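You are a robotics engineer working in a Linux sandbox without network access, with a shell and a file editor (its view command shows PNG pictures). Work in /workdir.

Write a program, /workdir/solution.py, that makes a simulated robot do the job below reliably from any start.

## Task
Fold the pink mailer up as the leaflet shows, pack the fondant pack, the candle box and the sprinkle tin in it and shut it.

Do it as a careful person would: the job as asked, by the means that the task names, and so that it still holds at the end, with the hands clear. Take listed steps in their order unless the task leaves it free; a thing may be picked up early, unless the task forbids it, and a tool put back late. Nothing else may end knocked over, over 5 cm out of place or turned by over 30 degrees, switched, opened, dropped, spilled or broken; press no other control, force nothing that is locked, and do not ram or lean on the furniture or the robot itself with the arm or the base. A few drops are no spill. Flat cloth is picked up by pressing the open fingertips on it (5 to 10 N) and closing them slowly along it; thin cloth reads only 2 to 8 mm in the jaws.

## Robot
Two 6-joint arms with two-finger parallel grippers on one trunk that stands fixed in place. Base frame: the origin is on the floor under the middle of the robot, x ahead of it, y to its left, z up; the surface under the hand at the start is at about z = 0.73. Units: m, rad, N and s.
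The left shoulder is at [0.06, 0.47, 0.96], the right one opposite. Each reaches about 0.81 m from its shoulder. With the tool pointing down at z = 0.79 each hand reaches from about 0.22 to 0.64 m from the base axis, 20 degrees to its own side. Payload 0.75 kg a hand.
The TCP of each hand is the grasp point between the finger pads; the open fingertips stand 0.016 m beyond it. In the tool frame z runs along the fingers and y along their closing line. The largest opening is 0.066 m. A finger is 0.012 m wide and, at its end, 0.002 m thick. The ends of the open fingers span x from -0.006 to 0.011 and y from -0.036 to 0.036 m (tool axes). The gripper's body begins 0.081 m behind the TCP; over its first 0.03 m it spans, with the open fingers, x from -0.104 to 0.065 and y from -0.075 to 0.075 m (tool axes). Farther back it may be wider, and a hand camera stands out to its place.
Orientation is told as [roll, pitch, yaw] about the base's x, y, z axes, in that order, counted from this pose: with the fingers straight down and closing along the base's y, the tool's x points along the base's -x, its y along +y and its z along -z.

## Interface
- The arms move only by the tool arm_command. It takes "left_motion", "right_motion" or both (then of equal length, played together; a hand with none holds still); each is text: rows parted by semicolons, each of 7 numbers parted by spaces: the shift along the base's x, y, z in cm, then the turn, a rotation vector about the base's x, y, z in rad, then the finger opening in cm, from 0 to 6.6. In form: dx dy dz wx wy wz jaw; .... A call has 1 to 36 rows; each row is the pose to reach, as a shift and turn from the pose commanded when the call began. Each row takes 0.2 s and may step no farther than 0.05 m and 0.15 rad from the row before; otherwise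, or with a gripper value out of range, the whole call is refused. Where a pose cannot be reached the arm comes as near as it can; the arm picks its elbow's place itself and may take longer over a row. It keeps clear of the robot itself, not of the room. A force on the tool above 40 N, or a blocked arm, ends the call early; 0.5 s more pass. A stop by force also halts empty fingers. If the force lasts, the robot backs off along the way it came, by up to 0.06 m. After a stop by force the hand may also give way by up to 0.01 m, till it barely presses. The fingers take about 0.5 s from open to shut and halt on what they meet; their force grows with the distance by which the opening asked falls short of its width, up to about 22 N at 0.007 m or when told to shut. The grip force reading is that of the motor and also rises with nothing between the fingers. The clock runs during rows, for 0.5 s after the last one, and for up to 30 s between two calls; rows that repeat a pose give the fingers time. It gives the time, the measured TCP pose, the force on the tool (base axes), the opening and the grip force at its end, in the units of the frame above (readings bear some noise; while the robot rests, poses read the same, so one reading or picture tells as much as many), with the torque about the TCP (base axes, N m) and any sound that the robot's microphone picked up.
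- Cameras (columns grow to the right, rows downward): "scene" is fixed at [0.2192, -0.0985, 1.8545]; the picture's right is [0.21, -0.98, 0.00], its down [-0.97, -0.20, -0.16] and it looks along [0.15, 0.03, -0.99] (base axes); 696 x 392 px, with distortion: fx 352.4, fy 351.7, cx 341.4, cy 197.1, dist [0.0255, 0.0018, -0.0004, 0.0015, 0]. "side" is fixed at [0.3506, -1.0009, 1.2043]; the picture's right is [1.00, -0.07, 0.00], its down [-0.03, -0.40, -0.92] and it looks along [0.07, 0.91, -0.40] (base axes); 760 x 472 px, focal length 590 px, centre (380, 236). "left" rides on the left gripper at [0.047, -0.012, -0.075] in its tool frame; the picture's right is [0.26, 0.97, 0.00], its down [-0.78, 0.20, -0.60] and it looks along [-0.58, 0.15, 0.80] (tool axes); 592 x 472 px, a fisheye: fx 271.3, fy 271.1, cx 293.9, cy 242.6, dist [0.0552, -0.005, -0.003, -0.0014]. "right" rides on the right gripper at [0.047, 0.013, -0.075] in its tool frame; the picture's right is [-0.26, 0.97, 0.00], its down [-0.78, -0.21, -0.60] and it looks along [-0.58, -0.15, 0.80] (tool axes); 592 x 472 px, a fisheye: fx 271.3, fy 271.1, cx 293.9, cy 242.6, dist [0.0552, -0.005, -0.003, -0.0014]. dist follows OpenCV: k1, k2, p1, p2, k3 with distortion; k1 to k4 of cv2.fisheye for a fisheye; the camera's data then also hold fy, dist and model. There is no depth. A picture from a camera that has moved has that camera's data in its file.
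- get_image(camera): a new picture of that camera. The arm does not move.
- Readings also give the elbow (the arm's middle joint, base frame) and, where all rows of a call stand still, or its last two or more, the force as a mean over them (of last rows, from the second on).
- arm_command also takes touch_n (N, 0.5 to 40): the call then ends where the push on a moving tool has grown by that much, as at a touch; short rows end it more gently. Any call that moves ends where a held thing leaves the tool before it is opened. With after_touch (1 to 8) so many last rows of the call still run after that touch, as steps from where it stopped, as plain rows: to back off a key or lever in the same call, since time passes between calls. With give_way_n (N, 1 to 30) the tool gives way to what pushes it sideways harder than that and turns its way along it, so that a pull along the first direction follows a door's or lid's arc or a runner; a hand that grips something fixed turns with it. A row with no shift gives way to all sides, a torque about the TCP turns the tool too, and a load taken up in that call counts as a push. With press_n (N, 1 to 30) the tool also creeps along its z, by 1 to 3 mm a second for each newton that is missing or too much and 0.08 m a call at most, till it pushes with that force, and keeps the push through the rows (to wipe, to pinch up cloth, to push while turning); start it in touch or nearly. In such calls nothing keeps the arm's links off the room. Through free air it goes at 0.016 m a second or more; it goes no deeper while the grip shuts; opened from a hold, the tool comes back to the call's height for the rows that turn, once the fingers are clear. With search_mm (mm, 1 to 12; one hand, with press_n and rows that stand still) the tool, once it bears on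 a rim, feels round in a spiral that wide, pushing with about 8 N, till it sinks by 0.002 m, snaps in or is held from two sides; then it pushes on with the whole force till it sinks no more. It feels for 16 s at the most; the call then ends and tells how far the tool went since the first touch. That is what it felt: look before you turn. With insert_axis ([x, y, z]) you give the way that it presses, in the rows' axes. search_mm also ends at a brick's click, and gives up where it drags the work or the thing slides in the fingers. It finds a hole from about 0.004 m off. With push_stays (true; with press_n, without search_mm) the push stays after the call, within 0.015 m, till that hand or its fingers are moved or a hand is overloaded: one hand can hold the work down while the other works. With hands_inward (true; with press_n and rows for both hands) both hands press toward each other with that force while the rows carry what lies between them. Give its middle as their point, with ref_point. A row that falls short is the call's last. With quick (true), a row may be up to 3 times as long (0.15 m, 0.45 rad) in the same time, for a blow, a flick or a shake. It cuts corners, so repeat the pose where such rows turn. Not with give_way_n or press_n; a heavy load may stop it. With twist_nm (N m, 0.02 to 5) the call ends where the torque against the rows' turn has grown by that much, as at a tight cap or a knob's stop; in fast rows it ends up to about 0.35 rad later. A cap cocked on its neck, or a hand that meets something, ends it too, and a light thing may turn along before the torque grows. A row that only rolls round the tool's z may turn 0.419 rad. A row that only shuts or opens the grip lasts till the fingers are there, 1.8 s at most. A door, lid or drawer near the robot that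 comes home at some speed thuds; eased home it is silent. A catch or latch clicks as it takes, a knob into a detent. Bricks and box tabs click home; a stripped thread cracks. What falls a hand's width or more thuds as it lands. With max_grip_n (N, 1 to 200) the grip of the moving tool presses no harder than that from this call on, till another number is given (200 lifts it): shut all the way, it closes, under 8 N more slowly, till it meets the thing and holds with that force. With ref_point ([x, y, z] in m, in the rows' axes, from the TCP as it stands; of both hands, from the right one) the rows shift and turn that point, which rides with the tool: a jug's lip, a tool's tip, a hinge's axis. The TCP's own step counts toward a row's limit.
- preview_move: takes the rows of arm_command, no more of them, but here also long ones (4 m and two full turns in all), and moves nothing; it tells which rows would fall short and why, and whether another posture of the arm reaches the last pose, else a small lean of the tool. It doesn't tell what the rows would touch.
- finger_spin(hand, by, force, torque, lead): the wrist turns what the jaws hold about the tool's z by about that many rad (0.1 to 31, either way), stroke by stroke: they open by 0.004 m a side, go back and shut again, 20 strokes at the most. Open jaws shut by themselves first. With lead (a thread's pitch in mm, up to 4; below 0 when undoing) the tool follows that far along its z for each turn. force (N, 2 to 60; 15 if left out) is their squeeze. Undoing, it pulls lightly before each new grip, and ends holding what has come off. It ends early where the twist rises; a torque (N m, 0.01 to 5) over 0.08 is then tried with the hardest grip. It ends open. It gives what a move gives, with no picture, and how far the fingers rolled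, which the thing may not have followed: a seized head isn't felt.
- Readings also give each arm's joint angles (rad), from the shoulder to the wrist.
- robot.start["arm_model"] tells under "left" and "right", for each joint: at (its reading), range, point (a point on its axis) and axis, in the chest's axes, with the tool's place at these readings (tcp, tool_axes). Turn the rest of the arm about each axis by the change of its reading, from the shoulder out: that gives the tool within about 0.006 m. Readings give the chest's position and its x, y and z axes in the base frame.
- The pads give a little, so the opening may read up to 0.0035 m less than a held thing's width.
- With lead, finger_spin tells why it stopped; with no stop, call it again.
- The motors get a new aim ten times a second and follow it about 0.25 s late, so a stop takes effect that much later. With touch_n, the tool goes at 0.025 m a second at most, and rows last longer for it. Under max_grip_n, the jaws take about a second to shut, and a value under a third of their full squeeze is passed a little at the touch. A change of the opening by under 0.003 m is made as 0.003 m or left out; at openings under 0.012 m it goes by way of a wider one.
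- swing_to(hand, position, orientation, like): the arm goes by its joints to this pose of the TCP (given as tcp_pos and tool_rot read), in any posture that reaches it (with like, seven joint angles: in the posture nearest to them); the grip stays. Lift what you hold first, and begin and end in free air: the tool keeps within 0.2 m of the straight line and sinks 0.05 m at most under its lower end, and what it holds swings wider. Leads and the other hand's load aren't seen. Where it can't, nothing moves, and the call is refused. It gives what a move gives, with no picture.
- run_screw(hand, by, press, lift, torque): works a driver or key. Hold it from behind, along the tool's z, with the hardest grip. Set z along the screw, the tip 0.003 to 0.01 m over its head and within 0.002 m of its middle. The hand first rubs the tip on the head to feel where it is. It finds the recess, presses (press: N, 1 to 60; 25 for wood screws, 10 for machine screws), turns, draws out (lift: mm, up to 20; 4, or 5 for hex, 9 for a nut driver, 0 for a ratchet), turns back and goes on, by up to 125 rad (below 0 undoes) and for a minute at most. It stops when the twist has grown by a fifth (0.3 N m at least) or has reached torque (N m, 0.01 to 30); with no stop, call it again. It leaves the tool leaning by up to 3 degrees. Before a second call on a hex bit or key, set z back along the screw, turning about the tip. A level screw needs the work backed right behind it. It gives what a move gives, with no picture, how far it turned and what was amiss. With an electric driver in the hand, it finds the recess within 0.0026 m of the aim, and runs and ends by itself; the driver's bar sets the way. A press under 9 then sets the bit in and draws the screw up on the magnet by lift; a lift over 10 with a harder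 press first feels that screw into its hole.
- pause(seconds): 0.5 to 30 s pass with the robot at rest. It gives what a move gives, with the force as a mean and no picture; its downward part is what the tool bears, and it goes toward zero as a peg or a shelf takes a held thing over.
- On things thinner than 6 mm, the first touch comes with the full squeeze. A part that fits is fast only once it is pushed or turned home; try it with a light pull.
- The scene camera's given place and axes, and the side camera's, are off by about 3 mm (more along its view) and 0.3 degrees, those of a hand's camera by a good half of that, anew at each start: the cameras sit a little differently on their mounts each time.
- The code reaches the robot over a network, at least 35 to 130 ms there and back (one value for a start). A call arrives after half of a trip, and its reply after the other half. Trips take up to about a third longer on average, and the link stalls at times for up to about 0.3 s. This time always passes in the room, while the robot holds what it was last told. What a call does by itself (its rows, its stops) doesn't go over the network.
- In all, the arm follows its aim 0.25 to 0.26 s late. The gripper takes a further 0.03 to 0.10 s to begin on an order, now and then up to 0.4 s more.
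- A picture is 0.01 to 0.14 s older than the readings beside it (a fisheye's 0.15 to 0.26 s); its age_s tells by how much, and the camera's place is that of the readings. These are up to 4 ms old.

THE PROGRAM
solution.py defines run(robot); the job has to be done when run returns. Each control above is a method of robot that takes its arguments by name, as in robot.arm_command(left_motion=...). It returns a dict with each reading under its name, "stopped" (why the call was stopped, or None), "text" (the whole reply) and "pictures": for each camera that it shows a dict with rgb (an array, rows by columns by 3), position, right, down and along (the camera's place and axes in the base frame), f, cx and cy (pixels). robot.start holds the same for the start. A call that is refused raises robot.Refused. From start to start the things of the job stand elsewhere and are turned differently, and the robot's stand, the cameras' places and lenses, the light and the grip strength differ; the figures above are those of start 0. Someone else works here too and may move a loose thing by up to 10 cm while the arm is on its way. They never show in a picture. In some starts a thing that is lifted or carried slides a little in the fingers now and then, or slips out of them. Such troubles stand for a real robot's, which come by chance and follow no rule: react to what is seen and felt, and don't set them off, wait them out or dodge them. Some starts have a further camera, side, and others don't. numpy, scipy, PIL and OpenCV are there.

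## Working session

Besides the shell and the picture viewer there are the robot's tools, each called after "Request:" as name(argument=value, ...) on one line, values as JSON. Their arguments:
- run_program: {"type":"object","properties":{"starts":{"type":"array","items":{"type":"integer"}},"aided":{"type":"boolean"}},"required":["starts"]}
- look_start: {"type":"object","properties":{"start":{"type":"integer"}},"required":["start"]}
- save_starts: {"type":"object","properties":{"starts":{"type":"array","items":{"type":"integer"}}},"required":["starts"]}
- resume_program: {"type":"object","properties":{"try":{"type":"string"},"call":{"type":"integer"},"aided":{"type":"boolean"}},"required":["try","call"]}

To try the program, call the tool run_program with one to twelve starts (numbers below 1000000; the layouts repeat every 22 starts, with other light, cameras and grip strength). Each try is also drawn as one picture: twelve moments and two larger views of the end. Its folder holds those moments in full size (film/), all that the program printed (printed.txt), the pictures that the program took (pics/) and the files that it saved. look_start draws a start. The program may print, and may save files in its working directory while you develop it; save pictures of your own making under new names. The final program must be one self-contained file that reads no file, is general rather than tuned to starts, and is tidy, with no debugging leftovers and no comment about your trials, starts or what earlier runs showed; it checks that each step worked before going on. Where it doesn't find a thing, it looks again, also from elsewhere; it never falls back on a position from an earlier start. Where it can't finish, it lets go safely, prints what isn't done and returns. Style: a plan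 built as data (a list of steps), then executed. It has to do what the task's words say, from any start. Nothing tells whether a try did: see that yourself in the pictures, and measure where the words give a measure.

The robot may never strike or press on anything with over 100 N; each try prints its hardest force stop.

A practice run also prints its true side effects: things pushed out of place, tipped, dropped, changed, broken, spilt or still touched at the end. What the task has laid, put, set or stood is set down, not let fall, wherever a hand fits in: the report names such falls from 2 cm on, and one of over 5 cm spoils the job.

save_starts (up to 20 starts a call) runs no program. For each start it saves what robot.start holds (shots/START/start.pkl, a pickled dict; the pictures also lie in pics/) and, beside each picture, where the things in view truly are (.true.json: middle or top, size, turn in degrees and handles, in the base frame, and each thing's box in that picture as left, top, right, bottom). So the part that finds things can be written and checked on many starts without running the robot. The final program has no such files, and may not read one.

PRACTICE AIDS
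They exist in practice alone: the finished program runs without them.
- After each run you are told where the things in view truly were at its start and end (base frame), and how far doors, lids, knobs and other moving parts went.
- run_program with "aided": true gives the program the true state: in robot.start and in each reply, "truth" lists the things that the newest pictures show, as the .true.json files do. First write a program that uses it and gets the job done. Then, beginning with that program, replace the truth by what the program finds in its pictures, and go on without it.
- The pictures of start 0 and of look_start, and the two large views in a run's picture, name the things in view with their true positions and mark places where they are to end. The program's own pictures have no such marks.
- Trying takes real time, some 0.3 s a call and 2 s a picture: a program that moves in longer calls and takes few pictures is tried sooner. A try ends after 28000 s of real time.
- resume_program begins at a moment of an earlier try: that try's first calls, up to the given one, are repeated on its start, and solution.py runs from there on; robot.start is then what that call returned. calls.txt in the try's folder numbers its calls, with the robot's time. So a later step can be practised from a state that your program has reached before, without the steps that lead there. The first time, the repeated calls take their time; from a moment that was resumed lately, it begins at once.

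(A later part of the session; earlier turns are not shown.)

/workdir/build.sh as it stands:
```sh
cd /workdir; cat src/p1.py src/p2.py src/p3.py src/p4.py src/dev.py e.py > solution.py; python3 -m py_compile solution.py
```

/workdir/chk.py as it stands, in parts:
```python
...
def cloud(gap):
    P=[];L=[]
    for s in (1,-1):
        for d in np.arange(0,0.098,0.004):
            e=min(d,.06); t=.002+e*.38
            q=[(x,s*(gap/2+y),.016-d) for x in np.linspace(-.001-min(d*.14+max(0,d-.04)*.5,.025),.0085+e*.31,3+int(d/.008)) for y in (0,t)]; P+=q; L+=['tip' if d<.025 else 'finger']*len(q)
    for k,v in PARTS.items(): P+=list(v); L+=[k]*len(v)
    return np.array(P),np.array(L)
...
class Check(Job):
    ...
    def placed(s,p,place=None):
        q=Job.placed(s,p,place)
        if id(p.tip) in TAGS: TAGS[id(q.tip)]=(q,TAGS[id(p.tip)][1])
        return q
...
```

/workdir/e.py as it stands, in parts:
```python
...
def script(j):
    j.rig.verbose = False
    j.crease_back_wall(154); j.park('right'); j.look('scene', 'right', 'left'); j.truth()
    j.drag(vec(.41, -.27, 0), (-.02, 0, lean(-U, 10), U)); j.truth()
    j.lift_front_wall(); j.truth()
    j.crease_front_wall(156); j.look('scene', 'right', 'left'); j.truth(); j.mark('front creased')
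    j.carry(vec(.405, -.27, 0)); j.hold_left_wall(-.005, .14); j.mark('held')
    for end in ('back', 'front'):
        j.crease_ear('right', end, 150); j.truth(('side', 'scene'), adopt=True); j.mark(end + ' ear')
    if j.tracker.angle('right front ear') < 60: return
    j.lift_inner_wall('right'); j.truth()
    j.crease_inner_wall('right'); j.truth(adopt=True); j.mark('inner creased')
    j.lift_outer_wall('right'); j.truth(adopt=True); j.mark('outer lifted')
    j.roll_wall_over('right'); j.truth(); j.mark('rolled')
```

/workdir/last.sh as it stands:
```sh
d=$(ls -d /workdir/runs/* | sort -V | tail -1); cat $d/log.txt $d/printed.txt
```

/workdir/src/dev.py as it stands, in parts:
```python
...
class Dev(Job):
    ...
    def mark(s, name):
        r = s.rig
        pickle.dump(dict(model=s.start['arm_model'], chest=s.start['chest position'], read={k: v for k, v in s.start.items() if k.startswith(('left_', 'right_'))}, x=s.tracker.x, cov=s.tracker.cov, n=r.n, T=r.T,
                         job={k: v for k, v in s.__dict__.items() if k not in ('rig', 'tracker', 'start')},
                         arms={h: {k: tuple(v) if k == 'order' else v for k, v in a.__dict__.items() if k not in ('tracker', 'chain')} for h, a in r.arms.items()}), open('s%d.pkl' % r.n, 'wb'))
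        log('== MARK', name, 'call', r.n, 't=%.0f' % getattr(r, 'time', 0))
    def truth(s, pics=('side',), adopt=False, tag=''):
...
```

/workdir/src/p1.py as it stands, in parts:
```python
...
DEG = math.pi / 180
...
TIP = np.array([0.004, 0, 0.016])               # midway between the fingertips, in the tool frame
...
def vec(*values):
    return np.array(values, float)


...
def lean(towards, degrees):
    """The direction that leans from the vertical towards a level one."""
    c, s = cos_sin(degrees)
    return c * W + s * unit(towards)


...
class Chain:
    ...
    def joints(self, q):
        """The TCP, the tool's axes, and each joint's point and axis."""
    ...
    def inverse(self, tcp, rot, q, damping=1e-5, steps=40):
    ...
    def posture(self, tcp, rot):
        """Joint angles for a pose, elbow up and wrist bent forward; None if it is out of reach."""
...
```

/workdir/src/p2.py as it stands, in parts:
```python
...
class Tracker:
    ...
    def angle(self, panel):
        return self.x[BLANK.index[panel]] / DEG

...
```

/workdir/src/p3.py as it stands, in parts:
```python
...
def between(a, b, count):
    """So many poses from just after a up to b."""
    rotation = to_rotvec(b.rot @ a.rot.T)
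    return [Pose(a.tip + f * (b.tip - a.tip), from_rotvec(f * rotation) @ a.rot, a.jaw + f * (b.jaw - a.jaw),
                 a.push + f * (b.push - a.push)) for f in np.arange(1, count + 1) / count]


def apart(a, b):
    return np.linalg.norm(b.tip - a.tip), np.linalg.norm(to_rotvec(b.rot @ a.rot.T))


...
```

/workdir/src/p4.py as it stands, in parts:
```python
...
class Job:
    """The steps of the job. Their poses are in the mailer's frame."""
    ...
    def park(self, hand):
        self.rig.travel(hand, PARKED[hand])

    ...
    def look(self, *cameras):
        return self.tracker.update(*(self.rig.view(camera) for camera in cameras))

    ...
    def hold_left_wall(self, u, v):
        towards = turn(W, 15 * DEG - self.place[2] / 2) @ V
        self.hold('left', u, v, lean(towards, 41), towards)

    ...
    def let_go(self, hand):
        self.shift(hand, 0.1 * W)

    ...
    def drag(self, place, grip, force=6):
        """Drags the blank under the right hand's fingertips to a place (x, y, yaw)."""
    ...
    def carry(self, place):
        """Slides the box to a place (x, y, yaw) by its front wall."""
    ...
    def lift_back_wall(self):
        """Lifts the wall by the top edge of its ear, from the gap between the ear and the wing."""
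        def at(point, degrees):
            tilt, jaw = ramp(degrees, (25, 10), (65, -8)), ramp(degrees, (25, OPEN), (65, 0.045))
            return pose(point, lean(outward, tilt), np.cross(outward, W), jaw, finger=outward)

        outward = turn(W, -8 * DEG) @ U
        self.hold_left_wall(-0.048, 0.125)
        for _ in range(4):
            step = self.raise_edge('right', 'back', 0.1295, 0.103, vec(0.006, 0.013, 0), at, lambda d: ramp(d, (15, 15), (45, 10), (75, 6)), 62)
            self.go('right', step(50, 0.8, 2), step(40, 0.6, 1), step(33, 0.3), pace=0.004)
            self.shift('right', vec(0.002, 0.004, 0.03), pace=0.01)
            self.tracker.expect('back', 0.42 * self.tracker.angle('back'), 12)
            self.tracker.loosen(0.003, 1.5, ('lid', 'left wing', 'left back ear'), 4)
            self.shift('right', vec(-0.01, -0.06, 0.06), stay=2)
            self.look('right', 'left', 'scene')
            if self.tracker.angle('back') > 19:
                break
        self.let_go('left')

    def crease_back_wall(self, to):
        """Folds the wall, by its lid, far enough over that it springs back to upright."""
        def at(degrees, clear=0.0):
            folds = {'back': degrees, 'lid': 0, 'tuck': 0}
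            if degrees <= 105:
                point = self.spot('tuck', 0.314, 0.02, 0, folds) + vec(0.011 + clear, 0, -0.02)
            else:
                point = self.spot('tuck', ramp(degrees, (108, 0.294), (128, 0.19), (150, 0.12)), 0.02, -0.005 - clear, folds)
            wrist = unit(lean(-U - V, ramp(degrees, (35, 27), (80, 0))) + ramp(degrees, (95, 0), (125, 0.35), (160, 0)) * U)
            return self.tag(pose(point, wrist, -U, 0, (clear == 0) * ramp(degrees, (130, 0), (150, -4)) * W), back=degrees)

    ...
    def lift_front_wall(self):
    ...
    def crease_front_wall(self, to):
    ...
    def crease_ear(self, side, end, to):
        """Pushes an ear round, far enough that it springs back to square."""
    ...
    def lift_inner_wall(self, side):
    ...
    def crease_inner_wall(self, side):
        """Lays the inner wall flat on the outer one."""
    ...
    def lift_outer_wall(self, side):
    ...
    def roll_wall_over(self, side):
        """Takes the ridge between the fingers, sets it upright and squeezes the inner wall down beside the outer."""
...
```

```bash
cd /workdir; cat > feas.py <<'E'
"""feasibility maps: record a step's poses in the mailer frame, then IK margins over places"""
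from chk import *
class Rec(Check):
    def __init__(s,**ang):
        Check.__init__(s,0,0,0,**ang); s.seg=[]; s.last={}; r=s.rig
        def travel(h,p): s.seg.append((h,[p])); s.last[h]=p
        def move(h,goals,**o):
            seg=[g for g in s.seg if g[0]==h][-1][1]
            for g in goals:
                sh,an=apart(s.last[h],g); seg+=between(s.last[h],g,math.ceil(max(an/.3,.5))); s.last[h]=g
            return ''
        r.travel,r.move,r.goal,r.where=travel,move,(lambda h:s.last[h]),(lambda h:s.last[h]); r.trim=r.anchor=lambda *a:None; s.tracker.touch=lambda *a:None
    def take(s):
        out=[]
        for h,ps in s.seg:
            keep=[ps[0]]
            for p in ps[1:]:
                sh,an=apart(keep[-1],p)
                if sh>.02 or an>.2: keep.append(p)
            out.append((h,keep))
        s.seg=[]; return out
J=Check(.36,-.27,0); CLD={}
def margin(segs,place):
    m={}; place=vec(*place)*(1,1,DEG)
    for h,poses in segs:
        ch=J.rig.arms[h].chain; q=None
        for p in poses:
            p=Job.placed(J,p,place); tcp=p.tip-p.rot@TIP
            if q is None:
                lim=ch.limits; ch.limits=np.tile([-9,9],(6,1)); q=ch.posture(tcp,p.rot); ch.limits=lim
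                if q is None: return -9,h[0]+'X'
            else: q=ch.inverse(tcp,p.rot,q,steps=10)
            j=ch.joints(q)[2]; k=round(p.jaw*100); Q=(CLD.setdefault(k,cloud(k/100)[0][::3]) -TIP)@p.rot.T+p.tip if k in CLD or CLD.setdefault(k,cloud(k/100)[0][::3]) is not None else 0
            l=np.minimum(q-ch.limits[:,0],ch.limits[:,1]-q)
            n={'s':(q[4]-.15)*10,'j%d'%(l.argmin()+1):l.min()*(10 if l.argmin()>2 else 25),'r':(.598-np.linalg.norm(j[4]-j[1]))*100,
               'p':(np.linalg.norm(np.maximum(np.c_[Q[:,0]-.18,np.abs(Q[:,2]-.803)-.03],0),axis=1).min()-.012)*100}
            for k,v in n.items(): m[h[0]+k]=min(m.get(h[0]+k,9),v)
    k=min(m,key=m.get); return m[k],k
def table(steps,places):
    print(' '*18+' '.join('%-9s'%n[:9] for n in steps))
    for pl in places: print('%-18s'%str(pl).replace(' ','')+' '.join('%4.1f %-4s'%margin(sg,pl) for sg in steps.values()))
def side_steps(side):
    j=Rec(back=88,lid=10,front=88); S={}
    for n,f in (('hold',(lambda:j.hold_left_wall(0,.14)) if side=='right' else j.hold_floor),('back ear',lambda:j.crease_ear(side,'back',148)),('front ear',lambda:j.crease_ear(side,'front',148)),('lift in',lambda:j.lift_inner_wall(side)),('flat',lambda:j.crease_inner_wall(side)),('lift out',lambda:j.lift_outer_wall(side))):
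        f(); S[n]=j.take()
    j.let_go=lambda h:None; j.roll_wall_over(side); S['roll']=j.take(); return S
E
cat > c2.py <<'E'
from feas import *
table(side_steps('right'),[(x,-.27,a) for a in (-30,-15,0,10,20,30,40,50) for x in (.37,.42)])
E
time python3 c2.py
```

```text
                  hold      back ear  front ear lift in   flat      lift out  roll     
(0.37,-0.27,-30)  -9.0 lX   -9.0 rX   -9.0 rX   -9.0 rX   -9.0 rX   -9.0 rX   -9.0 rX  
(0.42,-0.27,-30)  -9.0 lX   -9.0 rX   -9.0 rX   -9.0 rX   -9.0 rX   -9.0 rX   -9.0 rX  
(0.37,-0.27,-15)  -9.0 lX   -9.0 rX   -9.0 rX   -9.0 rX   -9.0 rX   -9.0 rX   -9.0 rX  
(0.42,-0.27,-15)  -9.0 lX   -9.0 rX   -9.0 rX   -9.0 rX   -9.0 rX   -9.0 rX   -9.0 rX  
(0.37,-0.27,0)    -9.0 lX   -9.0 rX   -9.0 rX   -9.0 rX   -9.0 rX   -9.0 rX   -9.0 rX  
(0.42,-0.27,0)    -9.0 lX   -9.0 rX   -9.0 rX   -9.0 rX   -9.0 rX   -9.0 rX   -9.0 rX  
(0.37,-0.27,10)   -9.0 lX   -9.0 rX   -9.0 rX   -9.0 rX   -9.0 rX   -9.0 rX   -9.0 rX  
(0.42,-0.27,10)   -9.0 lX   -9.0 rX   -9.0 rX   -9.0 rX   -9.0 rX   -9.0 rX   -9.0 rX  
(0.37,-0.27,20)   -9.0 lX   -9.0 rX   -9.0 rX   -9.0 rX   -9.0 rX   -9.0 rX   -9.0 rX  
(0.42,-0.27,20)   -9.0 lX   -9.0 rX   -9.0 rX   -9.0 rX   -9.0 rX   -9.0 rX   -9.0 rX  
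(0.37,-0.27,30)   -9.0 lX   -9.0 rX   -9.0 rX   -9.0 rX   -9.0 rX   -9.0 rX   -9.0 rX  
(0.42,-0.27,30)   -9.0 lX   -9.0 rX   -9.0 rX   -9.0 rX   -9.0 rX   -9.0 rX   -9.0 rX  
(0.37,-0.27,40)   -9.0 lX   -9.0 rX   -9.0 rX   -9.0 rX   -9.0 rX   -9.0 rX   -9.0 rX  
(0.42,-0.27,40)   -9.0 lX   -9.0 rX   -9.0 rX   -9.0 rX   -9.0 rX   -9.0 rX   -9.0 rX  
(0.37,-0.27,50)   -9.0 lX   -9.0 rX   -9.0 rX   -9.0 rX   -9.0 rX   -9.0 rX   -9.0 rX  
(0.42,-0.27,50)   -9.0 lX   -9.0 rX   -9.0 rX   -9.0 rX   -9.0 rX   -9.0 rX   -9.0 rX  
real	0m8.534s
user	0m8.543s
sys	0m0.057s
```

```bash
cd /workdir; sed -i 's/p=Job.placed(J,p,place); tcp/p=Job.placed(J,moved(p,-TABLE*W),place); tcp/' feas.py; time python3 c2.py
```

```text
                  hold      back ear  front ear lift in   flat      lift out  roll     
(0.37,-0.27,-30)  -9.0 lX    1.5 rp   -1.2 rp   -0.8 rp   -1.2 rp   -1.2 rp   -7.6 rj6 
(0.42,-0.27,-30)  -9.0 lX    6.0 rp   -1.2 rp    0.5 rj6  -1.2 rp   -1.2 rp   -6.0 rj6 
(0.37,-0.27,-15)   1.2 lj2   7.4 rp   -1.2 rp   -0.4 rj6  -1.2 rp   -1.2 rp   -7.8 rj6 
(0.42,-0.27,-15)  -9.0 lX    8.5 rs   -1.2 rp   -0.8 rj6   2.5 rp    2.5 rp   -7.2 rj6 
(0.37,-0.27,0)     2.2 ls    9.0 rs   -1.2 rp    2.0 rj6   3.4 rp    3.8 rp   -4.7 rj6 
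(0.42,-0.27,0)     2.8 lj2   7.8 rj2   2.6 rp    1.6 rj6   4.8 rs    5.0 rs   -4.2 rj6 
(0.37,-0.27,10)    1.1 ls    8.1 rj2   1.8 rp    3.3 rj6   5.3 rs    5.6 rs   -2.8 rj6 
(0.42,-0.27,10)    2.1 ls    4.5 rr    6.8 rp    2.9 rj6   5.6 rj6   6.3 rs   -2.3 rj6 
(0.37,-0.27,20)    1.7 ls    5.0 rr    6.2 rp    4.4 rj6   6.6 rs    6.8 rs   -0.9 rj6 
(0.42,-0.27,20)    2.1 ls   -1.5 rj2   8.7 rs    4.2 rj6   6.4 rj6   7.3 rj6  -0.5 rj6 
(0.37,-0.27,30)   -0.9 lp    0.4 rj2   9.0 rs    5.5 rj6   7.8 rs    8.1 rs    0.9 rj6 
(0.42,-0.27,30)    3.4 ls   -9.0 rX    9.0 rs    5.3 rj6   9.0 rs    9.0 rs    1.3 rj6 
(0.37,-0.27,40)   -1.2 lp   -9.0 rX    9.0 rs    6.5 rj6   9.0 rs    9.0 rs    2.6 rj6 
(0.42,-0.27,40)    1.9 lj2  -9.0 rX    8.7 rr    6.1 rr    6.0 rr    7.6 rr    3.0 rj6 
(0.37,-0.27,50)   -1.7 lj2  -9.0 rX    9.0 rs    7.6 rr    7.0 rr    8.6 rr    4.2 rj6 
(0.42,-0.27,50)   -5.4 lj2  -9.0 rX    4.8 rr    2.6 rr    2.1 rr    3.7 rr    4.6 rj6 
real	0m3.697s
user	0m3.596s
sys	0m0.095s
```

```bash
cd /workdir; cat > c2.py <<'E'
from feas import *
table(side_steps('left'),[(x,y,a) for a in (180,190,200,210) for x,y in ((.30,-.12),(.33,-.11))])
E
python3 c2.py
cat > e.py <<'E'
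STATE = '036_start4/s87.pkl'
def script(j):
    j.rig.verbose = False
    j.crease_back_wall(154); j.park('right'); j.look('scene', 'right', 'left'); j.truth()
    j.drag(vec(.41, -.27, 0), (-.02, 0, lean(-U, 10), U)); j.truth()
    j.lift_front_wall(); j.truth()
    j.crease_front_wall(156); j.look('scene', 'right', 'left'); j.truth(); j.mark('front creased')
    j.carry(vec(.405, -.27, 10 * DEG)); j.hold_left_wall(-.005, .14); j.mark('held')
    for end in ('back', 'front'):
        j.crease_ear('right', end, 150); j.truth(('side', 'scene'), adopt=True); j.mark(end + ' ear')
    if j.tracker.angle('right front ear') < 60: return
    j.let_go('left'); j.park('left'); j.carry(vec(.405, -.27, 37 * DEG)); j.hold_left_wall(-.005, .14)
    j.lift_inner_wall('right'); j.truth()
    j.crease_inner_wall('right'); j.truth(adopt=True); j.mark('inner creased')
    j.lift_outer_wall('right'); j.truth(adopt=True); j.mark('outer lifted')
    j.roll_wall_over('right'); j.truth(); j.mark('rolled')
E
sh build.sh
```

```text
                  hold      back ear  front ear lift in   flat      lift out  roll     
(0.3,-0.12,180)   -9.0 lX   -1.2 rp    4.8 rs    2.6 rs    4.0 rs    4.9 rs    3.0 rs  
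(0.33,-0.11,180)  -9.0 lX   -1.2 rp    5.0 rs    3.2 rs    4.5 rs    5.4 rs    3.6 rs  
(0.3,-0.12,190)   -0.4 lr   -1.2 rp    5.9 rs    3.7 rs    5.3 rs    6.2 rs    4.1 rs  
(0.33,-0.11,190)  -9.0 lX    0.3 rp    6.2 rs    4.3 rs    5.9 rs    6.8 rs    4.7 rs  
(0.3,-0.12,200)    0.6 lr    1.8 rp    7.1 rs    4.7 rs    6.6 rs    7.7 rs    5.1 rs  
(0.33,-0.11,200)   0.0 lr    3.5 rj6   7.5 rs    5.4 rs    7.3 rs    8.3 rs    5.8 rs  
(0.3,-0.12,210)    1.3 lr    3.0 rj6   8.3 rs    5.8 rs    8.0 rs    9.0 rs    6.2 rs  
(0.33,-0.11,210)   0.9 lr    2.2 rj6   6.1 rr    6.5 rs    8.8 rs    9.0 rs    6.9 rs  
```

Request:
resume_program(try="036_start4", call=87, aided=true)

```text
start 4: the program ran to its end; ended at 170 s after 8 calls; force stops 1, the hardest at 50 N; side effects: kit box back is still touched; kit box left inner is still touched; picture: runs/039_start4/film.png
truly, at the start (base frame, m): pink mailer middle [0.371, -0.265, 0.731], turned -89.0 degrees; fondant pack middle [0.588, 0.151, 0.746], turned 8.0 degrees; pink mailer inside top [0.375, -0.265, 0.733], turned -89.0 degrees; candle box middle [0.568, 0.239, 0.746], turned 17.0 degrees; sprinkle tin middle [0.609, 0.063, 0.746], turned 13.0 degrees; pink mailer back wall middle [0.467, -0.263, 0.731], turned to 0.0 degrees (shut 90.0, open 0.0); pink mailer left outer wall middle [0.369, -0.135, 0.731], turned to -0.0 degrees (shut 90.0, open 0.0); pink mailer left back ear middle [0.463, -0.147, 0.731], turned to 0.0 degrees (shut 90.0, open 0.0); pink mailer left wall top middle [0.368, -0.095, 0.731], turned to 0.0 degrees (shut 90.0, open 0.0); pink mailer front wall middle [0.276, -0.267, 0.731], turned to -0.0 degrees (shut 90.0, open 0.0); pink mailer left front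 ear middle [0.275, -0.151, 0.731], turned to -0.0 degrees (shut 90.0, open 0.0); pink mailer left inner wall middle [0.367, -0.056, 0.731], turned to 0.0 degrees (shut 90.0, open 0.0); pink mailer lid middle [0.561, -0.261, 0.731], turned to 0.0 degrees (shut 90.0, open 0.0); pink mailer left lid wing middle [0.558, -0.152, 0.731], turned to 0.0 degrees (shut 90.0, open 0.0); pink mailer right back ear middle [0.468, -0.379, 0.731], turned to 0.0 degrees (shut 90.0, open 0.0); pink mailer right outer wall middle [0.374, -0.395, 0.731], turned to 0.0 degrees (shut 90.0, open 0.0)
truly, at the end (base frame, m): pink mailer middle [0.348, -0.277, 0.731], turned -92.0 degrees; fondant pack middle [0.588, 0.151, 0.746], turned 8.0 degrees; pink mailer inside top [0.352, -0.277, 0.733], turned -92.0 degrees; candle box middle [0.568, 0.239, 0.746], turned 17.0 degrees; sprinkle tin middle [0.609, 0.063, 0.746], turned 13.0 degrees; pink mailer left inner wall middle [0.357, -0.068, 0.731], turned to 0.1 degrees (shut 90.0, open 0.0); pink mailer back wall middle [0.38, -0.278, 0.756], turned to 137.9 degrees (shut 90.0, open 0.0); pink mailer left wall top middle [0.355, -0.107, 0.731], turned to -0.1 degrees (shut 90.0, open 0.0); pink mailer lid middle [0.31, -0.276, 0.818], turned to 0.9 degrees (shut 90.0, open 0.0); pink mailer left outer wall middle [0.353, -0.147, 0.731], turned to 0.0 degrees (shut 90.0, open 0.0); pink mailer left back ear middle [0.388, -0.163, 0.758], turned to -7.6 degrees (shut 90.0, open 0.0); pink mailer left lid wing middle [0.314, -0.167, 0.818], turned to -0.5 degrees (shut 90.0, open 0.0); pink mailer front wall middle [0.253, -0.273, 0.731], turned to 0.0 degrees (shut 90.0, open 0.0); pink mailer left front ear middle [0.259, -0.157,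 0.732], turned to 0.7 degrees (shut 90.0, open 0.0); pink mailer right back ear middle [0.379, -0.395, 0.758], turned to -7.6 degrees (shut 90.0, open 0.0); pink mailer right lid wing middle [0.306, -0.385, 0.818], turned to 0.0 degrees (shut 90.0, open 0.0)
truly, parts that move: pink mailer back wall turns from 90 (shut) to 0 (open) degrees: 0 at the start, 0 to 138.1 on the way, 137.9 at the end; pink mailer left outer wall turns from 90 (shut) to 0 (open) degrees: -0 at the start, -0 to -0 on the way, 0 at the end; pink mailer left back ear turns from 90 (shut) to 0 (open) degrees: 0 at the start, -7.8 to 12.4 on the way, -7.6 at the end; pink mailer left wall top turns from 90 (shut) to 0 (open) degrees: 0 at the start, -0.2 to 0.2 on the way, -0.1 at the end; pink mailer front wall turns from 90 (shut) to 0 (open) degrees: -0 at the start, -0 to -0 on the way, 0 at the end; pink mailer left front ear turns from 90 (shut) to 0 (open) degrees: -0 at the start, -0.1 to 0.7 on the way, 0.7 at the end; pink mailer left inner wall turns from 90 (shut) to 0 (open) degrees: 0 at the start, 0 to 0.2 on the way, 0.1 at the end; pink mailer lid turns from 90 (shut) to 0 (open) degrees: 0 at the start, -3.7 to 6.4 on the way, 0.9 at the end
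```

```bash
cd /workdir; sh last.sh
```

```text
   look left 253/286  back 25/24
FAILED the right arm stopped short (stopped in row 6 (right hand): the force on the tool passed its limit at 50 N (the readings are from after the stop); the commanded pose is now the measured one) ['    return self.rig.move(hand, [self.placed(p) for p in poses], **options)', '  File "solution.py", line 630, in move']
```

```bash
cd /workdir
sed -i 's/crease_back_wall(154)/crease_back_wall(141)/; s/crease_front_wall(156)/crease_front_wall(146)/' e.py
sed -i 's/ramp(degrees, (108, 0.294), (128, 0.19), (150, 0.12))/ramp(degrees, (108, 0.294), (128, 0.19), (140, 0.16))/; s/ramp(degrees, (130, 0), (150, -4))/ramp(degrees, (120, 0), (140, -3))/' src/p4.py; sh build.sh
```

```text
(no output)
```

Request:
resume_program(try="036_start4", call=87, aided=true)

```text
start 4: the program ran to its end; ended at 568 s after 222 calls; force stops 1, the hardest at 40 N; side effects: kit box right side is still touched; kit box right inner is still touched; picture: runs/040_start4/film.png
truly, at the start (base frame, m): pink mailer middle [0.371, -0.265, 0.731], turned -89.0 degrees; fondant pack middle [0.588, 0.151, 0.746], turned 8.0 degrees; pink mailer inside top [0.375, -0.265, 0.733], turned -89.0 degrees; candle box middle [0.568, 0.239, 0.746], turned 17.0 degrees; sprinkle tin middle [0.609, 0.063, 0.746], turned 13.0 degrees; pink mailer back wall middle [0.467, -0.263, 0.731], turned to 0.0 degrees (shut 90.0, open 0.0); pink mailer left outer wall middle [0.369, -0.135, 0.731], turned to -0.0 degrees (shut 90.0, open 0.0); pink mailer left back ear middle [0.463, -0.147, 0.731], turned to 0.0 degrees (shut 90.0, open 0.0); pink mailer left wall top middle [0.368, -0.095, 0.731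], turned to 0.0 degrees (shut 90.0, open 0.0); pink mailer front wall middle [0.276, -0.267, 0.731], turned to -0.0 degrees (shut 90.0, open 0.0); pink mailer left front ear middle [0.275, -0.151, 0.731], turned to -0.0 degrees (shut 90.0, open 0.0); pink mailer left inner wall middle [0.367, -0.056, 0.731], turned to 0.0 degrees (shut 90.0, open 0.0); pink mailer lid middle [0.561, -0.261, 0.731], turned to 0.0 degrees (shut 90.0, open 0.0); pink mailer left lid wing middle [0.558, -0.152, 0.731], turned to 0.0 degrees (shut 90.0, open 0.0); pink mailer right back ear middle [0.468, -0.379, 0.731], turned to 0.0 degrees (shut 90.0, open 0.0); pink mailer right outer wall middle [0.374, -0.395, 0.731], turned to 0.0 degrees (shut 90.0, open 0.0)
truly, at the end (base frame, m): pink mailer middle [0.405, -0.279, 0.732], turned -52.0 degrees; fondant pack middle [0.588, 0.151, 0.746], turned 8.0 degrees; pink mailer inside top [0.408, -0.277, 0.733], turned -52.0 degrees; candle box middle [0.568, 0.239, 0.746], turned 17.0 degrees; sprinkle tin middle [0.609, 0.063, 0.746], turned 13.0 degrees; pink mailer right inner wall middle [0.447, -0.333, 0.782], turned to 113.1 degrees (shut 90.0, open 0.0); pink mailer right wall top middle [0.461, -0.352, 0.808], turned to 28.9 degrees (shut 90.0, open 0.0); pink mailer right outer wall middle [0.462, -0.353, 0.768], turned to 89.6 degrees (shut 90.0, open 0.0); pink mailer right front ear middle [0.431, -0.372, 0.769], turned to 92.9 degrees (shut 90.0, open 0.0); pink mailer right back ear middle [0.499, -0.32, 0.774], turned to 89.4 degrees (shut 90.0, open 0.0); pink mailer front wall middle [0.355, -0.318, 0.767], turned to 83.5 degrees (shut 90.0, open 0.0); pink mailer left front ear middle [0.283, -0.227, 0.766], turned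 to -1.0 degrees (shut 90.0, open 0.0); pink mailer back wall middle [0.462, -0.234, 0.765], turned to 66.3 degrees (shut 90.0, open 0.0); pink mailer left wall top middle [0.299, -0.146, 0.732], turned to 0.5 degrees (shut 90.0, open 0.0); pink mailer left outer wall middle [0.324, -0.177, 0.732], turned to 0.0 degrees (shut 90.0, open 0.0); pink mailer left back ear middle [0.39, -0.142, 0.764], turned to -0.8 degrees (shut 90.0, open 0.0)
truly, parts that move: pink mailer back wall turns from 90 (shut) to 0 (open) degrees: 0 at the start, 0 to 138.3 on the way, 66.3 at the end; pink mailer left outer wall turns from 90 (shut) to 0 (open) degrees: -0 at the start, -0.4 to 2.2 on the way, 0 at the end; pink mailer left back ear turns from 90 (shut) to 0 (open) degrees: 0 at the start, -5.5 to 0.2 on the way, -0.8 at the end; pink mailer left wall top turns from 90 (shut) to 0 (open) degrees: 0 at the start, -0.3 to 0.5 on the way, 0.5 at the end; pink mailer front wall turns from 90 (shut) to 0 (open) degrees: -0 at the start, -0 to 142.6 on the way, 83.5 at the end; pink mailer left front ear turns from 90 (shut) to 0 (open) degrees: -0 at the start, -12.9 to 0.7 on the way, -1 at the end; pink mailer left inner wall turns from 90 (shut) to 0 (open) degrees: 0 at the start, 0 to 0.3 on the way, 0.2 at the end; pink mailer lid turns from 90 (shut) to 0 (open) degrees: 0 at the start, -1 to 8.4 on the way, -0 at the end
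```

```bash
cd /workdir; sh last.sh
```

```text
   look left 253/289  back 25/24
   TRUE@wait (0.364 -0.274 0)  back=138 lid=7 lbe=-6
   TRUE (0.365 -0.274 0)  
   look right 186/208  front -0/0 back 78/78
   look scene+right 496/523  front 0/0 back 75/74
   TRUE (0.400 -0.270 1)  back=74
   look left 268/294  front 0/0 back 75/74
   look right 150/193  front 0/0 back 75/74
   look right 126/173  front 0/0 back 75/74
   look right 34/117  front 75/3 back 75/74
   TRUE@wait (0.408 -0.270 2)  back=74
   look right+left+scene 591/664  front 3/3 back 74/74
   look right 148/185  front 3/3 back 74/74
   look right 130/167  front 3/3 back 74/74
   look right 107/112  front 73/72 back 74/74
   TRUE@wait (0.417 -0.268 3)  front=74 back=74
   look right+left+scene 579/642  front 41/41 back 74/74
   TRUE (0.417 -0.268 3)  front=41 back=74
   look left 283/293  front 41/41 back 74/74
   look right 55/58  front 41/41 back 74/74
   TRUE@wait (0.418 -0.270 3)  front=143 back=74 lfe=-13 rfe=-13
   look scene+right+left 690/714  front 84/84 back 74/74
   TRUE (0.418 -0.270 3)  front=84 back=74
== MARK front creased call 184 t=334
   look right 58/63  front 84/84 back 74/74
   look right+scene 376/404  front 85/84 back 74/74
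   look left 242/245  front 85/84 back 73/74
== MARK held call 197 t=352
   TRUE@wait (0.405 -0.270 10)  back=58 rbe=151
   TRUE (0.405 -0.270 10)  rbe=90
== MARK back ear call 208 t=377
   look right 128/143  front 85/84
   TRUE@wait (0.406 -0.270 10)  front=70 back=58 rfe=156 rbe=90
   look right+left 425/462  front 71/70 rfe 81/93
   TRUE (0.406 -0.270 10)  front=70 rfe=93 rbe=90
== MARK front ear call 220 t=405
   look right 117/120  front 70/70 back 58/58
   look right+scene 437/535  front 70/84 back 60/61
   look left 139/185  front 70/84 back 60/61
   look right 94/110  front 70/84
   look right 73/115  front 70/84
   look right 68/155  ro 0/19 rt -1/17 ri 84/35
   TRUE@wait (0.395 -0.279 36)  rfe=93 rbe=89 ro=19 rt=17 ri=35
   look right+left+scene 569/707  front 71/84 back 60/61 rt -3/5 ri 23/17
   TRUE (0.395 -0.279 36)  front=84 back=61 ro=6 rt=5 ri=17
   TRUE@wait (0.395 -0.279 36)  front=84 rfe=93 rbe=89 rt=26 ri=154
   look right+left+scene 588/713  front 71/84 back 60/61
   TRUE (0.395 -0.279 36)  front=84 back=61 rt=12 ri=92
== MARK inner creased call 269 t=509
   look right 136/142  front 84/84
   look right 85/98  front 84/84
   look right 109/117  front 84/84 rfe 94/99 rbe 88/92
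   TRUE@wait (0.395 -0.279 36) tilt 2 front=84 rfe=104 rbe=93 ro=92 rt=12 ri=93
   look right+left+scene 656/699  front 84/84
   TRUE (0.395 -0.279 36)  front=84 rfe=93 rbe=90 ro=52 rt=12 ri=93
== MARK outer lifted call 292 t=549
   TRUE@probe (0.395 -0.280 36)  front=84 rfe=93 rbe=91 ro=91 rt=12 ri=94
    r [ -9. -72.  65.] err [ 1.1 -1.7  1. ] F [ 9. -7. -4.] gap 50
   TRUE@probe (0.395 -0.280 36)  front=84 rfe=93 rbe=90 ro=90 rt=19 ri=116
    r [ -8. -76.  43.] err [ 1.7 -2.2  5.1] F [-0. -2.  8.] gap 40
   TRUE@probe (0.401 -0.277 37)  front=84 back=66 rfe=93 rbe=89 ro=90 rt=26 ri=115
    r [ -1. -80.  46.] err [ 8.9  0.1 16.4] F [ 1.  1. 18.] gap 34
   TRUE@probe (0.405 -0.279 38)  front=84 back=66 rfe=93 rbe=89 ro=90 rt=28 ri=114
    r [  2. -84.  46.] err [12.5  5.5 17.9] F [-10.  10.  28.] gap 34
FAILED the right arm stopped short (stopped in row 6 (right hand): the force on the tool passed its limit at 40 N (the readings are from after the stop); the commanded pose is now the measured one) ['    return self.rig.move(hand, [self.placed(p) for p in poses], **options)', '  File "solution.py", line 630, in move']
```

```bash
cd /workdir
I=-8: python3 mont.py side,right 4 0.62 250 180 640 472
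```

```text
/workdir/runs/040_start4 (362, 968, 3)
```

View /workdir/v/a.png

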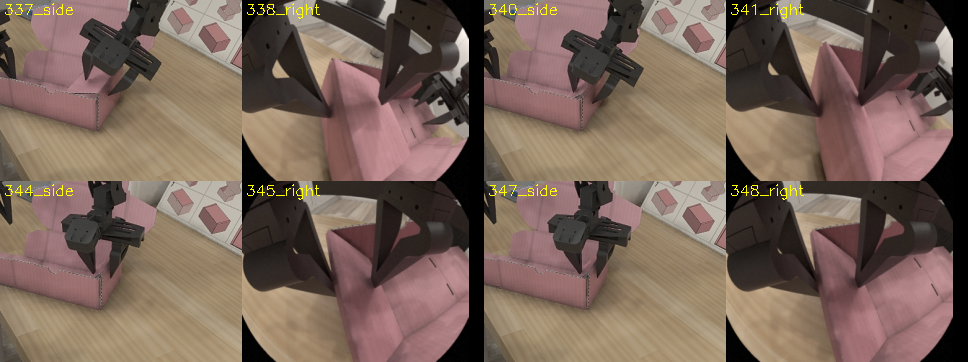

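```bash
cd /workdir; python3 - <<'E'
import cv2,numpy as np,glob
d='runs/040_start4/'
g=lambda i:(255*(i/255.)**.6).astype(np.uint8)
a=cv2.rotate(cv2.imread(d+'pics/348_right.png'),cv2.ROTATE_180)[60:420,120:520]
f=sorted(glob.glob(d+'film/*.png'))[-1]; b=cv2.imread(f); print(b.shape,f)
c=cv2.imread(d+'pics/347_side.png')[200:400,330:552]
o=np.hstack([cv2.resize(g(a),(556,500),interpolation=cv2.INTER_CUBIC),cv2.resize(g(c),(556,500),interpolation=cv2.INTER_CUBIC)]); cv2.imwrite('v/a.png',o)
E
```

```text
(400, 640, 3) runs/040_start4/film/11_568s.png
```

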